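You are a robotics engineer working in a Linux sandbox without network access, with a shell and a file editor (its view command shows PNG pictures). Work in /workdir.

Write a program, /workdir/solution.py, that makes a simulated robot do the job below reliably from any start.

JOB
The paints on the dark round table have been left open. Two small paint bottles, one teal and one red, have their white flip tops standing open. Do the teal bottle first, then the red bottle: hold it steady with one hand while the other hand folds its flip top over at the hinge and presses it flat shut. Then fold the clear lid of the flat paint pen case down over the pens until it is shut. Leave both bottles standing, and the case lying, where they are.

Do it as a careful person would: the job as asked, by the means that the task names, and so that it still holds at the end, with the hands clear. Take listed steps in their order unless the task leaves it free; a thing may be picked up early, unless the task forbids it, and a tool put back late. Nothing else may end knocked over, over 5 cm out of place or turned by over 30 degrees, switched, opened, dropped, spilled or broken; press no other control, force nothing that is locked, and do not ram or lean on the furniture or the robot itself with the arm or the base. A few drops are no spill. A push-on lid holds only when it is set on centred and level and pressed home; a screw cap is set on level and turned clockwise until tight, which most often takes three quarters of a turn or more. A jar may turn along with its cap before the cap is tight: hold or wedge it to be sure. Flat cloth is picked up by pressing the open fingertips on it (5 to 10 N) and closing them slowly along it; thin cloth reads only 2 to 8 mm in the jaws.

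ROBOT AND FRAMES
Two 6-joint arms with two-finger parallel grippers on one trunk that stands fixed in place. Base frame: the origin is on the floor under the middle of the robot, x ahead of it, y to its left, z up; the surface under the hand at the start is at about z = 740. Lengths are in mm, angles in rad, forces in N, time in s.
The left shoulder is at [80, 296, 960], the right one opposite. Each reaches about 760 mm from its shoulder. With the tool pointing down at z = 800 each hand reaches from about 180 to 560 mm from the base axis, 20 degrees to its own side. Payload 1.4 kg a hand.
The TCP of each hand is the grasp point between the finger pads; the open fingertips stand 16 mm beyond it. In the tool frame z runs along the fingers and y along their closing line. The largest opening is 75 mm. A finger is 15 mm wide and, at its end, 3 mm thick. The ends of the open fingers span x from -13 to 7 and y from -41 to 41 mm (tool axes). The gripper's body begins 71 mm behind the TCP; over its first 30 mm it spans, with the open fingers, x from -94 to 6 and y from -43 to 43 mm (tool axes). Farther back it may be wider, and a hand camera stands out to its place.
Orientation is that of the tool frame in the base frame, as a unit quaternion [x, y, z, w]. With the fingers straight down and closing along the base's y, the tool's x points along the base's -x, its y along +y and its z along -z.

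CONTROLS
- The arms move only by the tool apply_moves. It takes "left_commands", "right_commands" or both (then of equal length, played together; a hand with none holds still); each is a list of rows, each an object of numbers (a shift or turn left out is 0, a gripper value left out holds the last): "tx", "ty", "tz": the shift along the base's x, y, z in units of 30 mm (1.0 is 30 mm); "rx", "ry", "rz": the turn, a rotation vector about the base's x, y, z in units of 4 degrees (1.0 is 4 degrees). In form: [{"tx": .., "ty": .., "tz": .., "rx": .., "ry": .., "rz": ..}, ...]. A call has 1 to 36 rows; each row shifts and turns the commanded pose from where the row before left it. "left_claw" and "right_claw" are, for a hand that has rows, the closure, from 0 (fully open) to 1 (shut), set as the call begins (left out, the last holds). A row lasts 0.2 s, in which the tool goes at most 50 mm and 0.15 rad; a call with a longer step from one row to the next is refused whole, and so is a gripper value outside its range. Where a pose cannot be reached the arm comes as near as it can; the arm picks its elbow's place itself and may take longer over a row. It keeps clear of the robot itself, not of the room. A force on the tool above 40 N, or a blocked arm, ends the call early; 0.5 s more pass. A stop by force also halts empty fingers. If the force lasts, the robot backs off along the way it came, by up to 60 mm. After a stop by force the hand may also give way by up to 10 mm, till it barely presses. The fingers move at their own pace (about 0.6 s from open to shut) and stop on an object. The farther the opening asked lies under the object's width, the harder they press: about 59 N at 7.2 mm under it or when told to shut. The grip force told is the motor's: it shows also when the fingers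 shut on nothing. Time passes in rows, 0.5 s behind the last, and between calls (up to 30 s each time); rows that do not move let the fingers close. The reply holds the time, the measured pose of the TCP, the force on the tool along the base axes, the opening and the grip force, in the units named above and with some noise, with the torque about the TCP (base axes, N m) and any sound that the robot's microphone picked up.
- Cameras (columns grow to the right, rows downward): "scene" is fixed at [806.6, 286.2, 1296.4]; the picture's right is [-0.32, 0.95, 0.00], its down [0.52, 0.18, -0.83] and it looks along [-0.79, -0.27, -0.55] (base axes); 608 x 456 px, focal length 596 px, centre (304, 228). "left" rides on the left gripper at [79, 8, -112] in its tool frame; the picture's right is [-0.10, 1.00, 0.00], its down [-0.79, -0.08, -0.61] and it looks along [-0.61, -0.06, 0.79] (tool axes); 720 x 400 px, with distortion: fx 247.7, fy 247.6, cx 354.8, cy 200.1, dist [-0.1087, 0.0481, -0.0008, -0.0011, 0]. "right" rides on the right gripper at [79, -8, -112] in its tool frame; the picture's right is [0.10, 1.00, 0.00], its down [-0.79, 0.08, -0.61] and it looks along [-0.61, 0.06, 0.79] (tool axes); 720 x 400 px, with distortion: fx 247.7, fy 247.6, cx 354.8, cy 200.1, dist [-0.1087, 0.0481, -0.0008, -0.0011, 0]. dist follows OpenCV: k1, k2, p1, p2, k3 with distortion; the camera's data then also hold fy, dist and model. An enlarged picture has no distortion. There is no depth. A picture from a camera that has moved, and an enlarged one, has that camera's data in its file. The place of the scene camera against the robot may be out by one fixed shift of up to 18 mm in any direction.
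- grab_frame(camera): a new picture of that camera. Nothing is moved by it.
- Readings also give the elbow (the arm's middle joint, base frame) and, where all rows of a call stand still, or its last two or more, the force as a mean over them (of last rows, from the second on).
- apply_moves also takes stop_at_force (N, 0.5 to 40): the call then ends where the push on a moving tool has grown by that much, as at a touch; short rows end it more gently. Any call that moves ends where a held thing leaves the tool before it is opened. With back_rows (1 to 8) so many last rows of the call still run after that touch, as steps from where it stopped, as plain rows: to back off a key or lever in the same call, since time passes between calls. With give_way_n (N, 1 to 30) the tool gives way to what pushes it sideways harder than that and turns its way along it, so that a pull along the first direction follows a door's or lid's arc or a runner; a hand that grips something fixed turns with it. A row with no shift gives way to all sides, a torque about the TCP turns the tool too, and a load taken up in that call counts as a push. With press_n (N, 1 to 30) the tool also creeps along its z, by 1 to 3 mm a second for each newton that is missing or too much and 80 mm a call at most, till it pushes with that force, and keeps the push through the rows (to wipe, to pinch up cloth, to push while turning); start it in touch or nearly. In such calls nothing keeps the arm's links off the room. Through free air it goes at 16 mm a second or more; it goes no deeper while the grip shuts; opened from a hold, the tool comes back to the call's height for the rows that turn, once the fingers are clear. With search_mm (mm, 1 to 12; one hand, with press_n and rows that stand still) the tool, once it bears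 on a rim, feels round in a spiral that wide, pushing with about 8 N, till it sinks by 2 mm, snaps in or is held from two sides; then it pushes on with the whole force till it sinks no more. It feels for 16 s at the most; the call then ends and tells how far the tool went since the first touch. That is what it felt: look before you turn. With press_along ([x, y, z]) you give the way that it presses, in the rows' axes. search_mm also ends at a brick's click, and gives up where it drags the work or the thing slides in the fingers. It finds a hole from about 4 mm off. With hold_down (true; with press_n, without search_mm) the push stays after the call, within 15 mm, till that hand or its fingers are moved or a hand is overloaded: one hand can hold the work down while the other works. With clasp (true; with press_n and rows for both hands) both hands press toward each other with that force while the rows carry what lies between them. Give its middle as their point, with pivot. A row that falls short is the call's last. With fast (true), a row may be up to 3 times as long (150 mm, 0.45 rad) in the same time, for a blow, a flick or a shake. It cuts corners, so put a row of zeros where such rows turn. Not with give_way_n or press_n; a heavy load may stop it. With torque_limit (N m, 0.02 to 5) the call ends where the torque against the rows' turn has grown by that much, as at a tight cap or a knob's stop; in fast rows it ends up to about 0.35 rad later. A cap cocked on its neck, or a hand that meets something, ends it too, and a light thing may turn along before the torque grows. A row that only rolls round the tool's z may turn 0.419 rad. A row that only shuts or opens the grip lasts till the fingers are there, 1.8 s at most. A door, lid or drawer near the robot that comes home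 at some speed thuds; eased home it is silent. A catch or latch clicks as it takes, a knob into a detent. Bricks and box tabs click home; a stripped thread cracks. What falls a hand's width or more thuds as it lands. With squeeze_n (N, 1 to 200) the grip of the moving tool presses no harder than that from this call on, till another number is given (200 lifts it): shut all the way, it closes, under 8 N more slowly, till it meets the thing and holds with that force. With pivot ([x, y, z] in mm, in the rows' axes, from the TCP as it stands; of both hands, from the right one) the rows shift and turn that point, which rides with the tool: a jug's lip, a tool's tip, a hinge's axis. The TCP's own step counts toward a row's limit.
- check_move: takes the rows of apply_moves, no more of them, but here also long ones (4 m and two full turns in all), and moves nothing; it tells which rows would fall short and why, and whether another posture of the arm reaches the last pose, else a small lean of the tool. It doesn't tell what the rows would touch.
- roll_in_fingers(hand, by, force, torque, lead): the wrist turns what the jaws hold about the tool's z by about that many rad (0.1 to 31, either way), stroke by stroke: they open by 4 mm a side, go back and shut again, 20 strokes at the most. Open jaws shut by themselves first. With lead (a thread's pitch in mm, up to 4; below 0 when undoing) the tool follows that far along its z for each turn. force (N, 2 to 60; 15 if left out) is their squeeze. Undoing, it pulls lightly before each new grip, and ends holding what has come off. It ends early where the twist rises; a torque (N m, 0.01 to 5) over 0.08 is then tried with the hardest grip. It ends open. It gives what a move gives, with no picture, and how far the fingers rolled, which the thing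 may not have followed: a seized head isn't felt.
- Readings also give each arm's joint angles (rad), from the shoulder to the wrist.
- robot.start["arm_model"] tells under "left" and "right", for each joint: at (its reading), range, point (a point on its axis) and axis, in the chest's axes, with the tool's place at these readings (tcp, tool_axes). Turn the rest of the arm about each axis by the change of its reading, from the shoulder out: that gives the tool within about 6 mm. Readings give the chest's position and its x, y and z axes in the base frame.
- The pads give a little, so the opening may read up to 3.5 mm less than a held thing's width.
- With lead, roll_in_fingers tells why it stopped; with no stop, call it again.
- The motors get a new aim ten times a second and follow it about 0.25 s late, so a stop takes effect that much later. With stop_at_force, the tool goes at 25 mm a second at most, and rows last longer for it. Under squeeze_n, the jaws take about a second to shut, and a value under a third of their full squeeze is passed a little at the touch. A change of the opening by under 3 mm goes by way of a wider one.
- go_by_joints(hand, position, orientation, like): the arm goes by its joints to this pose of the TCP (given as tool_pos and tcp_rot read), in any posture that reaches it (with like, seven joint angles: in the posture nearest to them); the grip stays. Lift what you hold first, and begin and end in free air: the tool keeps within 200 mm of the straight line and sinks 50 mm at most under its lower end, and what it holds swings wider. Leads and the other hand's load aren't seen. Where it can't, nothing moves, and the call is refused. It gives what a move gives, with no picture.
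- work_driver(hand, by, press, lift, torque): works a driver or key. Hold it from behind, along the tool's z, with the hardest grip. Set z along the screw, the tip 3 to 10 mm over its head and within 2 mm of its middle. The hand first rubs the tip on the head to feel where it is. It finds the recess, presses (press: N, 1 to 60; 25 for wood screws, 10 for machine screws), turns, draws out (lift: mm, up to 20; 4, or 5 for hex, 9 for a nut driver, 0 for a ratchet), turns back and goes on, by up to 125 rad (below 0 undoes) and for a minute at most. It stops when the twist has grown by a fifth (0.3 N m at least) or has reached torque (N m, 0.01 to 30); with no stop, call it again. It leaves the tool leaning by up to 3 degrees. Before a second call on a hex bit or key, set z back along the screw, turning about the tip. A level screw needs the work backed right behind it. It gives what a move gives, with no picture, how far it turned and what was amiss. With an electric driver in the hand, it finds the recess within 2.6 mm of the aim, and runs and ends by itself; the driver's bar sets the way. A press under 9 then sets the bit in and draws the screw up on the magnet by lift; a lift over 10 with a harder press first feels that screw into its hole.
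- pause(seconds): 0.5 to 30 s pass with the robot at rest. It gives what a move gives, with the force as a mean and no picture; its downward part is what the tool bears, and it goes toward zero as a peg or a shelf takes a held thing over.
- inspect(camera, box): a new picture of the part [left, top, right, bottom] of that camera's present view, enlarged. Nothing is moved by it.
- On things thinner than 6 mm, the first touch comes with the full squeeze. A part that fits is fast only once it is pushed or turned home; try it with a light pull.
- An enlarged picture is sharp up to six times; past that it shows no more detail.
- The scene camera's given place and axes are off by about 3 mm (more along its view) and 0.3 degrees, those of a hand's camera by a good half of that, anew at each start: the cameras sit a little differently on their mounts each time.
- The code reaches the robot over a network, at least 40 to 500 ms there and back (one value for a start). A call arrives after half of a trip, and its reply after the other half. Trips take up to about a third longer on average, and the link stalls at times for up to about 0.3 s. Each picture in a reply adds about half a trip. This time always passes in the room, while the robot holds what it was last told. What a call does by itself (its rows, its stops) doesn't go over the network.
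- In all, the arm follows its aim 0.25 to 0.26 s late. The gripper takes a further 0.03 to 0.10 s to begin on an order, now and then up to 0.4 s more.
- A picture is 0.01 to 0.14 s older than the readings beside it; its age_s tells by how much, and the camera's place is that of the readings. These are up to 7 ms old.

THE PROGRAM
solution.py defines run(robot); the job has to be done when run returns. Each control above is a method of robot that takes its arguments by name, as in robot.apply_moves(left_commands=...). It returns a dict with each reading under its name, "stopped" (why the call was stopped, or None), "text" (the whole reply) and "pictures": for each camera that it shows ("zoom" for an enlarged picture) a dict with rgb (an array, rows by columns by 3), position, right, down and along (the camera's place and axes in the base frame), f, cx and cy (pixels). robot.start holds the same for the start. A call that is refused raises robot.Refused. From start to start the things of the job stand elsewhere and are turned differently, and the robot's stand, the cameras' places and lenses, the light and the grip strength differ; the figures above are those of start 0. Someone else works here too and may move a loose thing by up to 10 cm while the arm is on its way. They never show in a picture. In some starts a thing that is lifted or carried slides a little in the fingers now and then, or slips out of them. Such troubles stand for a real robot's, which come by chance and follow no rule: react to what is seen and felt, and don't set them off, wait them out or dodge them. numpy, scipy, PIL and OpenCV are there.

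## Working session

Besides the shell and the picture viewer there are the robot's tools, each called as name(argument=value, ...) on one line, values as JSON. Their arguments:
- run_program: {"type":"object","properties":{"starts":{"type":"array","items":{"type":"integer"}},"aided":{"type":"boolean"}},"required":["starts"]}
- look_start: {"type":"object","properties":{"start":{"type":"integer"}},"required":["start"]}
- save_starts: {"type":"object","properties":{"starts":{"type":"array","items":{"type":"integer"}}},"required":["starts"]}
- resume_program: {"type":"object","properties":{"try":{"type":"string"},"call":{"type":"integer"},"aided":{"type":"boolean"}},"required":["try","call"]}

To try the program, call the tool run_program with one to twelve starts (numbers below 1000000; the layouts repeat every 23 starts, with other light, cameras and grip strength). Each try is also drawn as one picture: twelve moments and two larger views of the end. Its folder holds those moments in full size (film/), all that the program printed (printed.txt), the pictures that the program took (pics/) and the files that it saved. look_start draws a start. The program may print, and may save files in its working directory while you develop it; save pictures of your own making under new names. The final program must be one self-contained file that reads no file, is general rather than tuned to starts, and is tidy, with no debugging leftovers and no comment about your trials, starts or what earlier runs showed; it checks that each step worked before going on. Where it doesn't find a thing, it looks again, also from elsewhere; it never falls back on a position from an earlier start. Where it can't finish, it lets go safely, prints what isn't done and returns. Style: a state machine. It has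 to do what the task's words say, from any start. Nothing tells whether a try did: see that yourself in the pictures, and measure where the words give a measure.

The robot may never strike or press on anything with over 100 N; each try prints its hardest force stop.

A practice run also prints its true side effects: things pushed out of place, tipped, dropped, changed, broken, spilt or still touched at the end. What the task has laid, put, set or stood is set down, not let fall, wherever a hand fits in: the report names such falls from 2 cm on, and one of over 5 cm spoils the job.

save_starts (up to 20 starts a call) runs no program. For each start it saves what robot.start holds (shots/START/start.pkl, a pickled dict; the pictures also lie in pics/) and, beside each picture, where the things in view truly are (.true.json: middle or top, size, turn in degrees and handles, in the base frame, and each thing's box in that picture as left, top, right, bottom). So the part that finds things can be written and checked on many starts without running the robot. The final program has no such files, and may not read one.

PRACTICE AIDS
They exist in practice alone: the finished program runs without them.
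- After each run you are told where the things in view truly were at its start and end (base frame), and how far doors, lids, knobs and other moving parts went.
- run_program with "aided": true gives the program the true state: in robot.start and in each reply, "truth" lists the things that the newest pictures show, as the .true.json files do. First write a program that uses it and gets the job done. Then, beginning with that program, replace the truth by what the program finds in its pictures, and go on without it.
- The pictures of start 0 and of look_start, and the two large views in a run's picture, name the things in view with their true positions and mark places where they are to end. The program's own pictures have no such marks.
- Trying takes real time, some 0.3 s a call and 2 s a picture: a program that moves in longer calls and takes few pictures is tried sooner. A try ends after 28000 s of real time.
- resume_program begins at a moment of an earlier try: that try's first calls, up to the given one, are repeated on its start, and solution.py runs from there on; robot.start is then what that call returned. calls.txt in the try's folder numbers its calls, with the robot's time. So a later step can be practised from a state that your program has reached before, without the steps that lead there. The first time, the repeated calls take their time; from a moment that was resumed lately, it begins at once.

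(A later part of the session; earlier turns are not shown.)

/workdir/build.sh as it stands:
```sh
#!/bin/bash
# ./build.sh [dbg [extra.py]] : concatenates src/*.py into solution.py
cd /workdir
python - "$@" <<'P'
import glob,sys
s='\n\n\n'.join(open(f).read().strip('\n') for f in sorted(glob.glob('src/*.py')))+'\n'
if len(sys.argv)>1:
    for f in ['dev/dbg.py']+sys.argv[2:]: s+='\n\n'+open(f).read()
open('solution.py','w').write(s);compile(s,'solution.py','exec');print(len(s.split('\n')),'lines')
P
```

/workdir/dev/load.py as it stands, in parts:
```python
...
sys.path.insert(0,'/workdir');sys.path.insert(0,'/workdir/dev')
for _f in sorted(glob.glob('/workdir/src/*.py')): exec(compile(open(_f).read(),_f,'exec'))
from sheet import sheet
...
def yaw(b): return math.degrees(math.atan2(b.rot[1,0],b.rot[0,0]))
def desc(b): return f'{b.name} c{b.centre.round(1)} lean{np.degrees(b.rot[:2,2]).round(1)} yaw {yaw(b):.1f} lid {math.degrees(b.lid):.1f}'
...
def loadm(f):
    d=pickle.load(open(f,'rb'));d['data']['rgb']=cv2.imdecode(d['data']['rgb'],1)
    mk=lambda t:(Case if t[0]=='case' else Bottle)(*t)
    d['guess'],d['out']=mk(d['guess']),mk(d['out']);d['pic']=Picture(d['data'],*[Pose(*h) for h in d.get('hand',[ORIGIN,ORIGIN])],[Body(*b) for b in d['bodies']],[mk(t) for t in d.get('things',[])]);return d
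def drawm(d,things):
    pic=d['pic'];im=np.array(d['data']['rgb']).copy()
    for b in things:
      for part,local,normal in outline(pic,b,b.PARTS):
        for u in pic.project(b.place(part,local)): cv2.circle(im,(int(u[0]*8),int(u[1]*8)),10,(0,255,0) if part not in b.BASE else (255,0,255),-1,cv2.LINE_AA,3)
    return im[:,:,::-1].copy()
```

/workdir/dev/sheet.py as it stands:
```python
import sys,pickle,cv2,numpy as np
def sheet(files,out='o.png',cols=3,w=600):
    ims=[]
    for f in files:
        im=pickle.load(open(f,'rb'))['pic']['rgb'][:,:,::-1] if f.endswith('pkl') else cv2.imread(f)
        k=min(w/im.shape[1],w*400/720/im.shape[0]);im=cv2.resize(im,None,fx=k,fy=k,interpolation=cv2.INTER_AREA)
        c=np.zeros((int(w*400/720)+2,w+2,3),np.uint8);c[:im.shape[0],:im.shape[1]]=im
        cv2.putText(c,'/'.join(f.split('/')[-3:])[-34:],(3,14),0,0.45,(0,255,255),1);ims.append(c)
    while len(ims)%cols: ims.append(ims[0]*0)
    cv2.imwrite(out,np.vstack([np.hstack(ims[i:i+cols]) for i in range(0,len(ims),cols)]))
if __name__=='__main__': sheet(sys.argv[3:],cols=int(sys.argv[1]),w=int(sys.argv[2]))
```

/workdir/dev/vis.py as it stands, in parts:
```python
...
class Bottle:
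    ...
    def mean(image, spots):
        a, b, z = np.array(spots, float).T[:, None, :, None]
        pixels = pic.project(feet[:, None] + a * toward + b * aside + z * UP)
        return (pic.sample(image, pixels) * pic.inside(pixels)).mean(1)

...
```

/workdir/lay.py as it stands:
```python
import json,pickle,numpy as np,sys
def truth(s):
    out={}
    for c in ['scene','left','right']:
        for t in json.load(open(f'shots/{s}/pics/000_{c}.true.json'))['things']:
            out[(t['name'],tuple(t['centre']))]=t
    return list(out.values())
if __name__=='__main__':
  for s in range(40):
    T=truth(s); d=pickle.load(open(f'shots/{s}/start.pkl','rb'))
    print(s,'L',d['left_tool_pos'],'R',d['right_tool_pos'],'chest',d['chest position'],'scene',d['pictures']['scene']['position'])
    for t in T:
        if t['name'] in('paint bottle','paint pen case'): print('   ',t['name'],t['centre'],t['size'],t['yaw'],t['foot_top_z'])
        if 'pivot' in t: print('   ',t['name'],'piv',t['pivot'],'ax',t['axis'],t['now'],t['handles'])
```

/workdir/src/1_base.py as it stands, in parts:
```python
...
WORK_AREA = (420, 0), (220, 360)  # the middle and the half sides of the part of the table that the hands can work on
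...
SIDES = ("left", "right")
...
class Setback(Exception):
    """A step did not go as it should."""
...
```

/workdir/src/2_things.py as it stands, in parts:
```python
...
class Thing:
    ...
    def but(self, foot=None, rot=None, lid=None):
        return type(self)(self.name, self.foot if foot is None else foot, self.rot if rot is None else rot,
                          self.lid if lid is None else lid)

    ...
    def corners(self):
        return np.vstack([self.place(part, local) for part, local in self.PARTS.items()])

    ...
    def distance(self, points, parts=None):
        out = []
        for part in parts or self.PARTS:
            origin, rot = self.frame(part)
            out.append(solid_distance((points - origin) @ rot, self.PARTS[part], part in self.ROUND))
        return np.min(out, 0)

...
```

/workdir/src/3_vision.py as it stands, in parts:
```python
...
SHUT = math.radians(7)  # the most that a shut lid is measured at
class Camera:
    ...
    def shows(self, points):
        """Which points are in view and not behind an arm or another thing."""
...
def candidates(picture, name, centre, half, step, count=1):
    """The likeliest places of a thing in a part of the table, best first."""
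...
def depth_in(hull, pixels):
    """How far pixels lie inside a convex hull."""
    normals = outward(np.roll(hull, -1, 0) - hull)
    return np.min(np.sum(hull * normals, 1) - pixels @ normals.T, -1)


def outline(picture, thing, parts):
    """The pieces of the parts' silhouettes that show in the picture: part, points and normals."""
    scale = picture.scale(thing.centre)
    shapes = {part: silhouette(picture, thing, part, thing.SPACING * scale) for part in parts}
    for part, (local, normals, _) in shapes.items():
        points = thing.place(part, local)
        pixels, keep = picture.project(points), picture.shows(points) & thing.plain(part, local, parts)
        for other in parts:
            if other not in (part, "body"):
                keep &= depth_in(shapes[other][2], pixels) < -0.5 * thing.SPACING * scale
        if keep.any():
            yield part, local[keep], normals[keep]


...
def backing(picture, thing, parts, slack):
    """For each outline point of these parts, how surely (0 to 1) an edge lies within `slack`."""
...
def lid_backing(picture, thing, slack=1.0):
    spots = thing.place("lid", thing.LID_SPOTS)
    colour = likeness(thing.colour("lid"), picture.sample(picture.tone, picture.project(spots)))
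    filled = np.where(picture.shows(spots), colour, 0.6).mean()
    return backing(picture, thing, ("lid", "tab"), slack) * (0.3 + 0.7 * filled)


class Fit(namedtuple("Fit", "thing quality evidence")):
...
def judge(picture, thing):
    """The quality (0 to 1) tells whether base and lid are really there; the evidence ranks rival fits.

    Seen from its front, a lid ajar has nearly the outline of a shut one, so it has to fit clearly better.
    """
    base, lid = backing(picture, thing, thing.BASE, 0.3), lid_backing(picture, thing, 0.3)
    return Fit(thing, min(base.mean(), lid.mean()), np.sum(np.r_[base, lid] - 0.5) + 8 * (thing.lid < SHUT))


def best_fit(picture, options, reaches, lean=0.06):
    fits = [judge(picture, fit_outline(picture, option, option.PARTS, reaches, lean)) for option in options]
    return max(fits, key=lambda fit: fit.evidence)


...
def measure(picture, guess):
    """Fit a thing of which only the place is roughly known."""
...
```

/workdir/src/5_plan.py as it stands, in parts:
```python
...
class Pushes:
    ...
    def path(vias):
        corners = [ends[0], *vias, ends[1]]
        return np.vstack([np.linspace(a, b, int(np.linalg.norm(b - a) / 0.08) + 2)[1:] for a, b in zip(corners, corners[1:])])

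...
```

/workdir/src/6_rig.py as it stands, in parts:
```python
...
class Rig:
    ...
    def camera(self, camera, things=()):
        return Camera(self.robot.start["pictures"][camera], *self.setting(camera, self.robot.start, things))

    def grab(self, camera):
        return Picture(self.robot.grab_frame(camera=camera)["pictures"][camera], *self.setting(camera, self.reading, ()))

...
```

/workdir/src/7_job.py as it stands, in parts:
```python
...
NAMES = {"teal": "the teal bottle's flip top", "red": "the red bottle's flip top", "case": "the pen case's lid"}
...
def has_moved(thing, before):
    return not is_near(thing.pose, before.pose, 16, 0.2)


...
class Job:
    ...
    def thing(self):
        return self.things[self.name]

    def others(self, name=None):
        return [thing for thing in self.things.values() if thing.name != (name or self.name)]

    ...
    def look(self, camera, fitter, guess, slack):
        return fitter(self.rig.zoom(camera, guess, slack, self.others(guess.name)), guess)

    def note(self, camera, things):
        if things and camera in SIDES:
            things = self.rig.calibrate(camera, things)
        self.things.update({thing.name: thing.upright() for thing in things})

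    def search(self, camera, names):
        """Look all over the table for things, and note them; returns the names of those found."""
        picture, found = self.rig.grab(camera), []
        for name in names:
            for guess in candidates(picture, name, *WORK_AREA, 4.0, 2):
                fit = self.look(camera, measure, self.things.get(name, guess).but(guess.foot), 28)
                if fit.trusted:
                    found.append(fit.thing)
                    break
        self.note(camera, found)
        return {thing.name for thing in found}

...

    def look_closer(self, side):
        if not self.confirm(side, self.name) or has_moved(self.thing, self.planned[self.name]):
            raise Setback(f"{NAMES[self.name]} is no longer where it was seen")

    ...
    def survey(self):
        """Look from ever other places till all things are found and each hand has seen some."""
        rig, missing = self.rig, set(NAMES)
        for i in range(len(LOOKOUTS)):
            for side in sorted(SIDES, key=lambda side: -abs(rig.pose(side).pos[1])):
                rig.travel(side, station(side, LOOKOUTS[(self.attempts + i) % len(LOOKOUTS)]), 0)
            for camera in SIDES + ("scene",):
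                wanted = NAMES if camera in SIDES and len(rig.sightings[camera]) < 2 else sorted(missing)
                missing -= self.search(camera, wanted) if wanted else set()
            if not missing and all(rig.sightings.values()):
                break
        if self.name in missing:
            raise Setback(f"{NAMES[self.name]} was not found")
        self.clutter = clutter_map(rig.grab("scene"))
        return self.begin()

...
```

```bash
        clicked = any([rig.reach(side, pose, 5, tries=1) for pose in sweep])
        for _ in range(6):
            latched = clicked
            miss = np.clip(sweep[-1].pos - rig.pose(side).pos, -3, 3) * [0.5, 0.5, 0]
            clicked |= rig.play(side, [shifted(rig.command(side), miss - 6 * UP)], 3, pressing=True)
            if latched:
                break
        self.clicked |= clicked
        rig.play(side, [shifted(rig.pose(side), 30 * UP)], 10)
        rig.play(side, [Pose(np.r_[rig.command(side).pos[:2], lookout.pos[2]], lookout.rot), lookout], 15, rest=1)
        self.strokes += 1
        return State.CHECK

    def check(self):
        """A lid is shut if it has clicked and is not seen open, or if it is seen to lie flat after a second stroke."""
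        fit = self.look(self.push.side, read_lid, self.thing, 16)
        if self.clicked:
            shut = not fit.trusted or fit.thing.lid < (2 if self.strokes == 1 else 5) * SHUT
        else:
            shut = fit.trusted and fit.thing.lid < SHUT and self.strokes > 1
        self.things[self.name] = (fit.thing.upright() if fit.trusted else self.thing).but(lid=0.0 if shut else None)
        if shut:
            self.pressed = True
            return State.RELEASE
        if not fit.trusted or self.strokes >= STROKES or has_moved(self.thing, self.planned[self.name]):
            raise Setback(f"{NAMES[self.name]} did not stay shut")
        return State.FOLD

    def release(self):
        """Take the hands away, and see that a bottle still stands."""
        self.park(self.push.side)
        if self.hold:
            side = self.hold.side
            self.let_go(side)
            if not self.confirm(side, self.name):
                raise Setback(f"the {self.name} bottle was not seen standing")
            self.park(side)
        return self.begin()

    def let_go(self, side):
        """Open the holding hand and draw it back the way it came."""
        rig = self.rig
        rig.play(side, [], gap=OPENING, rest=5)
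        now, high = rig.pose(side), self.hold.way.pos[0]
        if now.pos[2] < high[2] - 15:
            rig.reach(side, shifted(now, -45 * now.rot[:, 2]), 10, tries=1)
            rig.reach(side, Pose(high, now.rot), 12, tries=1)

    def recover(self):
        """Get both hands clear, the free one first, and look afresh if there is an attempt left."""
        holder = self.hold.side if self.hold else None
        for side in sorted(SIDES, key=lambda side: side == holder):
            for move in (self.let_go, self.park) if side == holder else (self.park,):
                with suppress(Setback):
                    move(side)
        if self.push or self.hold:
            self.failed.append(unstacked((self.push or self.hold).way)[0])
        self.hold = self.push = None
        self.attempts += 1
        return State.SURVEY if self.attempts < ATTEMPTS else State.END


def run(robot):
    Job(robot).run()
E
cat > dev/dbg.py <<'E'
# ---- debugging tail (never in the final file)
import pickle as _pk, time as _tm
_LOG=[];_S={'n':0,'rig':None,'t0':_tm.time(),'c0':_tm.process_time()}
def _print(*a):
    with open('dbg.txt','a') as f: print(*a,file=f)
def _yaw(b): return math.degrees(math.atan2(b.rot[1,0],b.rot[0,0]))
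def _desc(b): return f'{b.name} c{b.centre.round(1)} lean{np.degrees(b.rot[:2,2]).round(1)} yaw {_yaw(b):.1f} lid {math.degrees(b.lid):.1f}'
def _ang(R): return f'{"UP" if R[2,0]>0 else "DN"} f{math.degrees(math.atan2(R[1,0],R[0,0])):.0f} tilt{math.degrees(math.acos(min(1,-R[2,2]))):.0f}'
_pi=Picture.__init__
def _pinit(self,data,*s):
    _pi(self,data,*s);self.data=data;self.s=s
Picture.__init__=_pinit
_t=lambda b:(b.name,b.foot,b.rot,b.lid)
_lk=Job.look
def _look(self,camera,fitter,guess,slack):
    keep=[]
    def g(picture,guess):
        keep.append(picture);return fitter(picture,guess)
    out=_lk(self,camera,g,guess,slack);p=keep[0]
    _S['n']+=1;d=dict(p.data);d['rgb']=cv2.imencode('.png',np.asarray(d['rgb']))[1]
    _pk.dump(dict(kind=fitter.__name__,data=d,hand=[tuple(x) for x in p.s[:2]],bodies=[tuple(b) for b in p.bodies],things=[_t(b) for b in p.things],guess=_t(guess),out=_t(out[0]),q=out[1],e=out[2],cam=camera,state=_S.get('state')),open(f'm{_S["n"]:03d}.pkl','wb'))
    _print(f'    m{_S["n"]:03d} {fitter.__name__} {camera} {"ok" if out.trusted else "NO"} q{out[1]:.2f} e{out[2]:.0f} {_desc(out[0])} moved {np.linalg.norm(out[0].centre-guess.centre):.1f}')
    return out
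Job.look=_look
_cal=Rig.calibrate
def _calib(self,side,things):
    out=_cal(self,side,things);_print(f'      cal {side} {np.degrees(self.models[side].at-self.arms[side].at).round(1)}',[b.centre.round(1).tolist() for b in out]);return out
Rig.calibrate=_calib
_r=Rig.reach
def _reach(self,side,goal,*a,**k):
    _S['goal']=goal
    try: return _r(self,side,goal,*a,**k)
    finally: _S['goal']=None
Rig.reach=_reach
_p=Rig.play
def _play(self,side,poses,*a,**k):
    try: return _p(self,side,poses,*a,**k)
    finally:
        r=self.reading;c=self.command(side);p=self.pose(side);g=_S.get('goal')
        _LOG.append(dict(side=side,t=r['time'],aim=self.aims[side],q=self.angles(side),pose=tuple(p),goal=g and tuple(g),F=r[side+'_wrist_force'],state=_S.get('state'),k=dict(k)));_pk.dump(dict(log=_LOG,start={k:v for k,v in self.robot.start.items() if k!='pictures'}),open('log.pkl','wb'))
        known=('tool_pos','tcp_rot','wrist_force','torque','finger_gap','gripper_force','joint angles','elbow','chest','time','mean force','joints allow','truth')
        e=[l[:200] for l in r['text'].split('\n') if l and not any(w in l.split(':')[0] for w in known)]
        _print(f'      {side[0]} t{r["time"]} at {p.pos.round(1)} {"err" if g else "lag"} {(p.pos-(g or c).pos).round(1)} F{r[side+"_wrist_force"]} gap {self.gap(side)}',e or '')
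Rig.play=_play
def _wrapstate(name):
    f=getattr(Job,name)
    def g(self):
        _S['state']=name
        _print(f'{name.upper()} {self.todo[:1]} real {_tm.time()-_S["t0"]:.0f}s cpu {_tm.process_time()-_S["c0"]:.0f}s', f'TROUBLE {self.trouble}' if name=='recover' else '')
        if name=='recover': print(f't{self.rig.reading["time"]} TROUBLE {self.trouble}')
        try: return f(self)
        finally:
            if name=='reach' and self.hold: _print(f'  hold {self.hold.side} {_ang(self.hold.way.rot[0])} h{self.hold.way.pos[-1,2]-TABLE:.0f} cost {self.hold.cost:.0f}')
            if name=='aim' and self.push: _print(f'  push {self.push.side} {_ang(self.push.way.rot[0])} cost {self.push.cost:.0f}')
            if name in('survey',):
                for b in self.things.values(): _print('  world',_desc(b))
    setattr(Job,name,g)
for _n in('survey','reach','grip','aim','fold','check','release','recover'): _wrapstate(_n)
E
python - <<'E'
f='/workdir/dev/load.py';s=open(f).read()
s=s.replace("d['pic']=Picture(d['data'],[Body(*b) for b in d['bodies']])","d['pic']=Picture(d['data'],*[Pose(*h) for h in d.get('hand',[ORIGIN,ORIGIN])],[Body(*b) for b in d['bodies']],[mk(t) for t in d.get('things',[])])")
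open(f,'w').write(s)
E
sed -i 's/Camera(st\[.pictures.\]\[side\],())/None/' dev/e1.py
cat > dev/e4.py <<'E'
# sequential calibration test on old (uncalibrated) runs
exec(open('/workdir/dev/e1.py').read().split("if __name__")[0])
for run in sys.argv[1:]:
    M=gather(run,0.5)
    for side in SIDES:
        L=[m for m in M if m['side']==side];model=arm=L[0]['arm'];S=[]
        for m in L[:12]:
            loc=carried(m['seen'].pose,m['pose'],ORIGIN);pre=carried(loc,ORIGIN,arm.forward(m['q']))
            S.append((m['q'],*loc,TABLE+m['seen'].CENTRE[2]));t=time.time();arm=model.calibrated(S);t=time.time()-t
            post=carried(loc,ORIGIN,arm.forward(m['q']))
            print(run[9:],side[0],m['f'],m['seen'].name.ljust(4),m['state'].ljust(7),'raw',(m['seen'].centre-m['true'].centre).round(0),'pre',(pre.pos-m['true'].centre).round(0),'post',(post.pos-m['true'].centre).round(0),np.degrees(model.at-arm.at).round(1),f'{t:.2f}s')
E
python dev/e4.py runs/010_start12 runs/010_start0 runs/010_start20; ./build.sh dbg
```

```text
start12 l m005 case survey  raw [-0.  4. -3.] pre [-0.  4. -3.] post [ 3.  2. -1.] [ 0.   0.  -0.  -0.7  0.5 -0.1] 0.01s
start12 l m008 teal reach   raw [ 0. -1.  0.] pre [-1. -0. -1.] post [-3. -1.  0.] [ 0.   0.  -0.  -1.1  0.1 -2.3] 0.01s
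start12 l m009 case reach   raw [-4. -3.  7.] pre [-6. -1.  1.] post [-6. -1.  1.] [-0.   0.  -0.  -1.   0.5 -1.1] 0.01s
start12 l m010 teal grip    raw [ 3. -2. -1.] pre [-1. -3. -2.] post [-2. -3. -1.] [-0.  -0.   0.  -1.1  0.3 -1.9] 0.01s
start12 l m011 teal grip    raw [ 4. -2. -2.] pre [-1. -4. -1.] post [-2. -4. -1.] [-0.  -0.1  0.  -1.2  0.2 -2.1] 0.01s
start12 l m012 teal grip    raw [ 2. -2. -2.] pre [-4. -3. -1.] post [-4. -3. -1.] [-0.  -0.1  0.1 -1.2  0.2 -2.1] 0.01s
start12 l m014 teal survey  raw [-4. -3. -6.] pre [-3. -4. -2.] post [-2. -4. -1.] [-0.   0.   0.  -1.4  0.  -1.7] 0.01s
start12 l m019 case survey  raw [-4. -6. -1.] pre [-3. -3. -1.] post [-3. -3. -1.] [-0.   0.1  0.  -1.5  0.1 -1.8] 0.01s
start12 l m021 teal reach   raw [-1. -1.  1.] pre [-3. -1.  1.] post [-3. -1.  1.] [-0.   0.1  0.  -1.5  0.1 -1.9] 0.01s
start12 l m022 case reach   raw [-4. -4.  3.] pre [-5. -1. -2.] post [-5. -1. -2.] [-0.   0.1 -0.  -1.4  0.  -2.1] 0.01s
start12 l m023 teal grip    raw [ 1. -2.  0.] pre [-3. -3.  1.] post [-3. -3.  1.] [-0.   0.1 -0.  -1.5  0.  -2.1] 0.01s
start12 l m024 teal grip    raw [ 2. -3. -1.] pre [-3. -4.  0.] post [-3. -4.  0.] [-0.   0.1 -0.  -1.5  0.  -2.1] 0.01s
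start12 r m006 teal survey  raw [ 6. 26. 36.] pre [ 6. 26. 36.] post [-8.  4.  0.] [ 0.   0.1  0.1  6.4 -1.4 -0.1] 0.01s
start12 r m007 red  survey  raw [ 9. 25. 23.] pre [-4.  3.  1.] post [-4.  3.  0.] [ 0.   0.1  0.1  6.4 -1.3 -0. ] 0.02s
start12 r m020 red  survey  raw [ 9. -6.  5.] pre [-7. -1. -2.] post [-6. -1. -1.] [ 0.   0.2  0.1  6.4 -1.4  0.3] 0.01s
start12 r m026 teal aim     raw [-16.  24.  37.] pre [-3.  2.  3.] post [-3.  3.  2.] [ 0.   0.3  0.1  6.4 -1.5 -0. ] 0.01s
start12 r m027 teal check   raw [-16.  23.  38.] pre [-3.  3.  3.] post [-4.  3.  3.] [ 0.   0.4  0.   6.4 -1.6 -0.1] 0.01s
start12 r m029 red  reach   raw [-3.  8. -1.] pre [-3.  4. -1.] post [-3.  4. -0.] [ 0.   0.4  0.   6.5 -1.6 -0. ] 0.01s
start12 r m030 case reach   raw [  6.   7. -11.] pre [-5.  4. -2.] post [-5.  4. -1.] [-0.   0.3  0.   6.5 -1.7 -0.2] 0.01s
start12 r m031 red  grip    raw [-10.  12.   3.] pre [-3.  4. -1.] post [-3.  4. -1.] [ 0.   0.3  0.1  6.5 -1.7 -0.1] 0.01s
start12 r m032 red  grip    raw [-15.  14.   6.] pre [-4.  5. -2.] post [-4.  5. -1.] [ 0.   0.3  0.2  6.5 -1.7  0. ] 0.01s
start12 r m033 red  grip    raw [-14.  14.   8.] pre [-3.  5. -0.] post [-3.  5. -0.] [ 0.   0.3  0.2  6.5 -1.6  0.1] 0.01s
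start12 r m036 red  release raw [-3.  8.  4.] pre [-3.  2.  1.] post [-3.  2.  1.] [ 0.   0.3  0.2  6.5 -1.6  0.2] 0.01s
start0 l m001 teal survey  raw [13.  8.  3.] pre [13.  8.  3.] post [ 8.  7. -0.] [ 0.   0.   0.   0.5 -1.4  0.2] 0.01s
start0 l m005 case survey  raw [14.  5. -0.] pre [ 7.  3. -0.] post [6. 5. 0.] [-0.   0.1  0.   0.9 -1.4  0.1] 0.01s
start0 l m007 teal reach   raw [ -7.   5. -12.] pre [-5.  4. -5.] post [-4.  3. -1.] [ 0.  -0.1  0.1  1.  -2.3 -2.9] 0.01s
start0 l m008 case reach   raw [-11.   8. -14.] pre [-7.  4. -5.] post [-6.  4. -3.] [-0.  -0.4  0.1  1.2 -2.2 -2.6] 0.01s
start0 l m009 teal grip    raw [ -2.  -1. -13.] pre [-2. -1. -2.] post [-2. -0. -1.] [-0.  -0.3  0.1  1.1 -2.4 -2.6] 0.01s
start0 l m010 teal grip    raw [ -1.  -4. -11.] pre [-2. -1. -1.] post [-2. -1. -1.] [-0.  -0.3  0.2  1.  -2.5 -2.5] 0.01s
start0 l m011 teal grip    raw [ -5.  -4. -10.] pre [-6. -0.  0.] post [-6. -0.  0.] [-0.  -0.2  0.2  1.  -2.6 -2.4] 0.01s
start0 l m014 teal release raw [ -9.   5. -11.] pre [-7.  3.  2.] post [-7.  3.  1.] [-0.  -0.2  0.2  0.9 -2.6 -2.4] 0.01s
start0 l m020 red  aim     raw [-1.  2. -8.] pre [-6.  2.  3.] post [-6.  3.  3.] [-0.  -0.1  0.2  0.8 -2.6 -2.4] 0.01s
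start0 l m021 red  check   raw [ 1.  3. -9.] pre [-5.  4.  2.] post [-5.  4.  1.] [-0.  -0.1  0.3  0.8 -2.5 -2.3] 0.01s
start0 l m023 case aim     raw [10.  2.  1.] pre [-2.  3.  3.] post [-2.  3.  3.] [-0.  -0.1  0.4  0.7 -2.4 -2.5] 0.01s
start0 l m024 teal aim     raw [2. 2. 7.] pre [-4.  1.  2.] post [-4.  1.  1.] [-0.  -0.1  0.4  0.6 -2.5 -2.2] 0.01s
start0 r m006 red  survey  raw [-9.  4.  4.] pre [-9.  4.  4.] post [-6.  3.  1.] [ 0.  -0.2 -0.  -0.2  0.9 -0.1] 0.01s
start0 r m012 teal aim     raw [-10.   2.   5.] pre [-7.  4.  3.] post [-5.  3.  1.] [-0.  -0.  -0.   0.2  1.1  1.1] 0.01s
start0 r m013 teal check   raw [-8.  0.  6.] pre [-3.  1.  2.] post [-3.  0.  1.] [-0.   0.1 -0.   0.3  1.1  1.2] 0.01s
start0 r m015 red  reach   raw [-2.  4. 10.] pre [0. 4. 3.] post [1. 4. 1.] [ 0.   0.1 -0.1  0.2  1.5  1.8] 0.01s
start0 r m016 case reach   raw [-3.  7. 12.] pre [0. 4. 0.] post [0. 4. 0.] [ 0.   0.1 -0.1  0.2  1.4  1.7] 0.01s
start0 r m017 red  grip    raw [-2.  0.  8.] pre [ 2.  2. -0.] post [ 2.  2. -0.] [ 0.   0.1 -0.1  0.2  1.4  1.7] 0.01s
start0 r m018 red  grip    raw [-2. -0.  7.] pre [2. 2. 0.] post [2. 2. 0.] [ 0.   0.1 -0.1  0.2  1.4  1.8] 0.01s
start0 r m019 red  grip    raw [-2. -1.  7.] pre [2. 2. 0.] post [2. 2. 0.] [ 0.   0.1 -0.1  0.2  1.3  1.8] 0.01s
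start0 r m022 red  release raw [0. 4. 6.] pre [ 3.  4. -2.] post [ 3.  4. -2.] [ 0.   0.1 -0.1  0.3  1.3  1.8] 0.01s
start20 l m001 teal survey  raw [  6. -11.  11.] pre [  6. -11.  11.] post [-2. -1.  1.] [-0.   0.1  0.1  2.9 -1.3  0.1] 0.01s
start20 l m002 red  survey  raw [ 4. -9. 12.] pre [-5.  0.  1.] post [-4.  0.  0.] [-0.   0.1  0.1  2.9 -1.2  0.1] 0.01s
start20 l m003 case survey  raw [ 11. -11.   6.] pre [-2. -0. -1.] post [-2.  0. -0.] [ 0.   0.1  0.1  3.  -1.1  0.1] 0.01s
start20 l m008 teal aim     raw [-3.  3. -2.] pre [-3. -1. -1.] post [-4. -1. -1.] [ 0.   0.   0.1  2.9 -1.3 -0.8] 0.01s
start20 l m009 teal aim     raw [-4.  0. -2.] pre [-1. -4.  4.] post [-2. -3.  2.] [ 0.   0.3  0.1  2.5 -1.2 -0.8] 0.01s
start20 l m010 teal survey  raw [4. 4. 5.] pre [-3. -1. -2.] post [-3. -1. -2.] [ 0.   0.3  0.1  2.4 -1.2 -0.7] 0.01s
start20 l m011 red  survey  raw [ 2.  8. -2.] pre [-9.  4. -1.] post [-9.  4. -1.] [ 0.   0.4  0.1  2.4 -1.2 -0.7] 0.01s
start20 l m012 case survey  raw [ 8.  4. -3.] pre [-4. -0. -3.] post [-5. -0. -3.] [ 0.   0.5  0.1  2.4 -1.2 -0.7] 0.01s
start20 l m017 teal aim     raw [-4.  4. -3.] pre [-6.  1. -3.] post [-6.  1. -2.] [ 0.   0.4  0.1  2.4 -1.2 -0.5] 0.01s
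start20 l m018 teal aim     raw [-5.  1. -2.] pre [-4. -2.  4.] post [-5. -2.  2.] [ 0.   0.7  0.1  2.  -1.2 -0.4] 0.01s
start20 l m019 teal survey  raw [ 7. -0.  2.] pre [-1.  0. -1.] post [-1.  0. -0.] [ 0.   0.6  0.1  2.1 -1.1 -0.4] 0.01s
start20 l m020 case survey  raw [10. -0. -4.] pre [-2. -0. -1.] post [-2.  0. -1.] [ 0.   0.6  0.1  2.2 -1.1 -0.4] 0.01s
start20 r m004 teal reach   raw [ 5. 10. -5.] pre [ 5. 10. -5.] post [-0.  5. -1.] [ 0.  -0.1  0.   0.8 -1.2  1.8] 0.01s
start20 r m005 teal grip    raw [ 1. 12. -0.] pre [-0.  6.  3.] post [-1.  5.  1.] [ 0.  -0.   0.   1.  -1.6  1.2] 0.01s
start20 r m006 teal grip    raw [-1. 15.  0.] pre [-2.  8.  1.] post [0. 8. 0.] [-0.  -0.1  0.   1.6 -1.3  0.7] 0.01s
start20 r m013 teal reach   raw [ 5. 10. -4.] pre [ 0.  3. -2.] post [ 0.  3. -2.] [-0.  -0.1  0.   1.8 -1.4  0.7] 0.01s
start20 r m014 teal grip    raw [ 1. 12. -1.] pre [1. 5. 1.] post [2. 5. 0.] [-0.  -0.1  0.   1.9 -1.3  0.5] 0.01s
start20 r m015 teal grip    raw [-1. 14.  1.] pre [1. 7. 2.] post [2. 7. 1.] [-0.  -0.1  0.1  2.4 -1.3  0.1] 0.01s
start20 r m021 red  survey  raw [ -5. -10.  -9.] pre [-11.  -9.  -2.] post [-10.  -8.  -2.] [-0.   0.   0.   1.8 -1.5  0.4] 0.01s
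start20 r m022 teal reach   raw [ 4. 11. -5.] pre [-1.  3. -2.] post [-1.  3. -2.] [-0.   0.   0.   1.9 -1.5  0.4] 0.01s
start20 r m023 teal grip    raw [-1. 12. -0.] pre [-1.  4.  1.] post [-1.  4.  1.] [-0.   0.   0.   1.9 -1.5  0.5] 0.01s
start20 r m024 teal grip    raw [-2. 15.  1.] pre [-1.  8.  1.] post [0. 8. 1.] [-0.  -0.   0.   2.3 -1.5  0.2] 0.01s
start20 r m029 teal reach   raw [-2.  9. -6.] pre [-6.  2. -1.] post [-5.  1. -1.] [-0.  -0.1  0.   2.4 -1.4  0.2] 0.01s
start20 r m030 teal grip    raw [-4. 12. -1.] pre [-2.  4.  0.] post [-2.  4.  0.] [-0.  -0.1  0.   2.4 -1.4  0.2] 0.01s
1265 lines
```

```bash
cd /workdir; cat > dev/r1.py <<'E'
exec(open('/workdir/dev/load.py').read())
for f in sys.argv[1:]:
    d=loadm(f);p,last=d['pic'],d['guess']
    shut=best_fit(p,[last.but(lid=0.0)],(6,4,3,2,1.4,1,0.8),0.025)
    def show(fit):
        b,l=backing(p,fit.thing,fit.thing.BASE,.3),lid_backing(p,fit.thing,.3)
        print('  ',desc(fit.thing),f'q{fit.quality:.2f} e{fit.evidence:.0f} base {len(b)} {b.mean():.2f} lid {len(l)} {l.mean():.2f}')
    print(f,desc(last));show(shut);show(measure(p,last.but(lid=0.)))
    for a in (20,40,80,120): show(best_fit(p,[last.but(lid=math.radians(a))],(4,3,2,1.4,1,.8),.025))
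    cv2.imwrite('/workdir/o.png',cv2.resize(drawm(d,[shut.thing]),None,fx=1.6,fy=1.6))
E
python dev/r1.py runs/010_start12/m041.pkl runs/010_start0/m029.pkl
```

```text
runs/010_start12/m041.pkl case c[300.9  65.8 754.7] lean[ 0.8 -0.2] yaw 99.6 lid 120.6
   case c[298.6  65.6 755.9] lean[-0.1  0.4] yaw 99.6 lid -1.5 q0.77 e28 base 40 0.93 lid 12 0.77
   case c[300.9  65.8 754.7] lean[ 0.8 -0.2] yaw 99.6 lid 0.0 q0.00 e0 base 41 0.93 lid 12 0.77
   case c[300.   64.  742.4] lean[-0.3  0.4] yaw 99.6 lid 16.0 q0.75 e25 base 54 0.75 lid 38 0.81
   case c[298.4  65.1 752.9] lean[-0.3 -0.1] yaw 99.6 lid 38.2 q0.23 e10 base 66 0.81 lid 40 0.23
   case c[300.1  65.7 756.9] lean[ 0.5 -0.8] yaw 99.6 lid 84.6 q0.04 e6 base 95 0.89 lid 68 0.04
   case c[300.1  65.8 756.8] lean[ 0.4 -0.4] yaw 99.6 lid 120.9 q0.03 e4 base 95 0.89 lid 69 0.03
runs/010_start0/m029.pkl case c[314.8 111.9 755.9] lean[-2.8  0.2] yaw 99.0 lid 121.1
   case c[314.6 113.9 755. ] lean[-0. -0.] yaw 100.5 lid 0.0 q0.30 e11 base 4 0.30 lid 13 0.78
   case c[314.8 111.9 755.9] lean[-2.8  0.2] yaw 99.0 lid 0.0 q0.00 e0 base 4 0.30 lid 14 0.76
   case c[314.9 114.7 747. ] lean[-0.   0.3] yaw 99.4 lid 18.1 q0.54 e13 base 28 0.90 lid 35 0.54
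   case c[314.7 113.3 751.4] lean[-0.3  0.2] yaw 99.9 lid 37.8 q0.33 e22 base 76 0.86 lid 29 0.33
   case c[314.3 111.6 760.7] lean[-0.3 -0.4] yaw 99.9 lid 81.2 q0.05 e23 base 92 0.91 lid 31 0.05
   case c[314.3 111.7 760.4] lean[-0.5 -0.2] yaw 99.9 lid 119.2 q0.02 e10 base 93 0.91 lid 58 0.02
```

View /workdir/o.png

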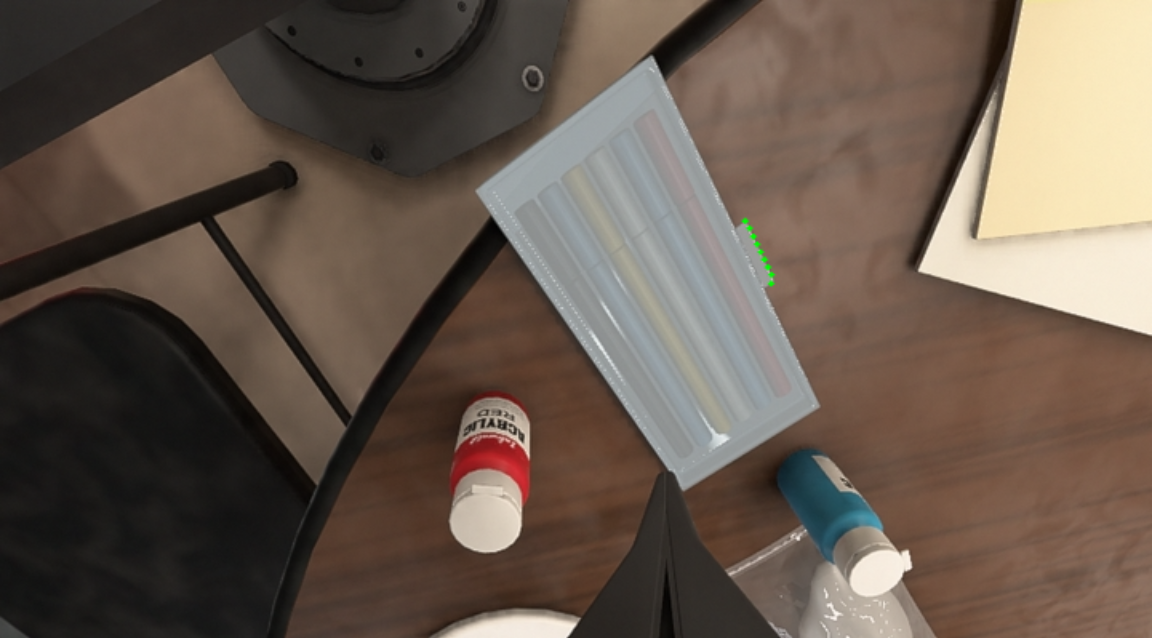

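```bash
cd /workdir; cat > dev/sub.py <<'E'
def sub(f,a,b,n=1):
    f='/workdir/src/'+f if '/' not in f else f
    s=open(f).read();assert s.count(a)>=1,(f,a);open(f,'w').write(s.replace(a,b) if n==0 else s.replace(a,b,n))
E
python - <<'E'
import sys;sys.path.insert(0,'/workdir/dev')
from sub import sub
f='3_vision.py'
sub(f,'keep &= depth_in(shapes[other][2], pixels) < -0.5 * thing.SPACING * scale','keep &= depth_in(shapes[other][2], pixels) < 0.05')
sub(f,'''    base, lid = backing(picture, thing, thing.BASE, 0.3), lid_backing(picture, thing, 0.3)
    return Fit(thing, min(base.mean(), lid.mean()), np.sum(np.r_[base, lid] - 0.5) + 8 * (thing.lid < SHUT))''','''    lid = lid_backing(picture, thing, 0.3)
    whole = np.r_[backing(picture, thing, thing.BASE, 0.3), lid]
    return Fit(thing, min(whole.mean(), lid.mean()), np.sum(whole - 0.5) + 8 * (thing.lid < SHUT))''')
f='7_job.py'
s=open('/workdir/src/'+f).read()
a=s.index('    def search(self');b=s.index('    def look_closer')
s=s[:a]+'''    def in_view(self, camera, name):
        """The share of a thing that a camera should see."""
        return self.rig.camera(camera, self.others(name)).shows(self.things[name].corners()).mean()

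    def confirm(self, side, name, fitter=track):
        """Measure a thing where it should stand; tells whether it is there."""
        fit = self.look(side, fitter, self.things[name], 20)
        if fit.trusted:
            self.note(side, [fit.thing])
        return fit.trusted

    def search(self, camera, names):
        """Look all over the table for things; returns the names of those found."""
        picture, found = self.rig.grab(camera), []
        for name in names:
            for guess in candidates(picture, name, *WORK_AREA, 4.0, 2):
                fit = self.look(camera, measure, self.things.get(name, guess).but(guess.foot), 28)
                if fit.trusted:
                    found.append(fit.thing)
                    break
        self.note(camera, found)
        return [thing.name for thing in found]

    def locate(self, camera, names):
        """Find things where they last stood, if the camera is calibrated, or else anywhere; returns the names found."""
        known = [name for name in names if name in self.things and self.rig.sightings.get(camera)]
        found = [name for name in known if self.in_view(camera, name) > 0.2 and self.confirm(camera, name)]
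        rest = [name for name in names if name not in found]
        return found + self.search(camera, rest) if rest else found

    def look_round(self, side):
        """Measure the thing to be worked on and its neighbours; tells whether the plan still suits them."""
        neighbours = [other.name for other in self.others()
                      if other.distance(self.thing.corners()).min() < 150 and self.in_view(side, other.name) > 0.6]
        if self.name not in self.locate(side, [self.name] + neighbours):
            raise Setback(f"{NAMES[self.name]} is no longer where it was seen")
        return not any(has_moved(self.things[name], thing) for name, thing in self.planned.items())

'''+s[b:]
open('/workdir/src/'+f,'w').write(s)
sub(f,'''        rig, missing = self.rig, set(NAMES)
''','''        rig, missing = self.rig, list(NAMES)
''')
sub(f,'''                wanted = NAMES if camera in SIDES and len(rig.sightings[camera]) < 2 else sorted(missing)
                missing -= self.search(camera, wanted) if wanted else set()
''','''                found = self.locate(camera, NAMES if camera in SIDES and not rig.sightings[camera] else missing)
                missing = [name for name in missing if name not in found]
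''')
sub(f,'if not self.confirm(side, self.name):\n                raise Setback(f"the {self.name} bottle was not seen','if not self.confirm(side, self.name, read_lid):\n                raise Setback(f"the {self.name} bottle was not seen')
E
cat > dev/r2.py <<'E'
# recompute saved measurements; print those that changed
exec(open('/workdir/dev/load.py').read())
from multiprocessing import Pool
def one(f):
    d=loadm(f);t=time.process_time();fit=globals()[d['kind']](d['pic'],d['guess']);o=d['out']
    ch=abs(fit.quality-d['q'])>0.1 or np.linalg.norm(fit.thing.centre-o.centre)>2.5 or abs(fit.thing.lid-o.lid)>0.1 or d['kind']=='read_lid'
    return (ch and max(fit.quality,d['q'])>0.4) and f'{f[5:-4]} {d["kind"]} {d["cam"]} {o.name} q{d["q"]:.2f}->{fit.quality:.2f} e{d.get("e",0):.0f}->{fit.evidence:.0f} d{(fit.thing.centre-o.centre).round(1)} yaw {yaw(o):.0f}->{yaw(fit.thing):.0f} lid {math.degrees(o.lid):.0f}->{math.degrees(fit.thing.lid):.0f} {time.process_time()-t:.1f}s'
with Pool(2) as P:
    for r in P.imap(one,sys.argv[1:]):
        if r: print(r)
E
export OMP_NUM_THREADS=1; time python dev/r2.py runs/010_start{0,12}/m*.pkl runs/010_start20/m00*.pkl; ./build.sh dbg
```

```text
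010_start0/m013 read_lid right teal q0.91->0.91 e0->64 d[ 0.1  0.1 -0.2] yaw 90->91 lid -1->-1 0.6s
010_start0/m021 read_lid left red q0.59->0.80 e0->35 d[0.  0.2 0.8] yaw 148->149 lid -0->-0 0.5s
010_start0/m025 measure left red q0.39->0.55 e0->14 d[-0.5  0.3  0.9] yaw 152->152 lid 6->6 0.2s
010_start0/m029 read_lid left case q0.05->0.96 e0->71 d[ 0.4 -0.2 -0.5] yaw 100->100 lid 80->0 0.5s
010_start12/m001 measure left teal q0.21->0.66 e0->51 d[ 1.1  0.1 -1.1] yaw 5->-1 lid 110->110 0.3s
010_start12/m004 measure left red q0.37->0.42 e0->-13 d[-1.  -1.4 -2.7] yaw -114->-112 lid 113->113 0.3s
010_start12/m007 measure right red q0.85->0.59 e0->67 d[-0.6 -0.4  0.6] yaw 17->33 lid 110->110 0.3s
010_start12/m009 measure left case q0.70->0.78 e0->71 d[ 1.6 -0.6 -2. ] yaw 101->99 lid 148->110 0.4s
010_start12/m013 measure right teal q0.44->0.48 e0->-2 d[-0.4 -2.1  3.8] yaw 83->83 lid 111->110 0.3s
010_start12/m026 measure right teal q0.64->0.92 e0->71 d[-0.  -0.1  0. ] yaw -2->-3 lid 106->108 0.3s
010_start12/m027 read_lid right teal q0.92->0.93 e0->70 d[ 0.5  2.3 -1.8] yaw -3->-5 lid -1->1 0.6s
010_start12/m034 measure left red q0.55->0.69 e0->31 d[ 0. -0. -0.] yaw 17->17 lid 110->110 0.3s
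010_start12/m035 read_lid left red q0.43->0.61 e0->22 d[-0.1  0.5  0.6] yaw 17->17 lid 1->0 0.9s
010_start12/m040 measure left red q0.55->0.65 e0->30 d[ 0.1 -0.2 -0.2] yaw 16->17 lid -0->0 0.3s
010_start12/m041 read_lid left case q0.77->0.96 e0->73 d[ 1.1 -0.  -1.9] yaw 100->100 lid -2->1 0.5s
010_start20/m003 measure left case q0.95->0.82 e0->94 d[-0.1 -0.2  0.6] yaw 98->98 lid 120->120 0.4s
1275 lines
real	0m12.453s
user	0m23.929s
sys	0m0.416s
```

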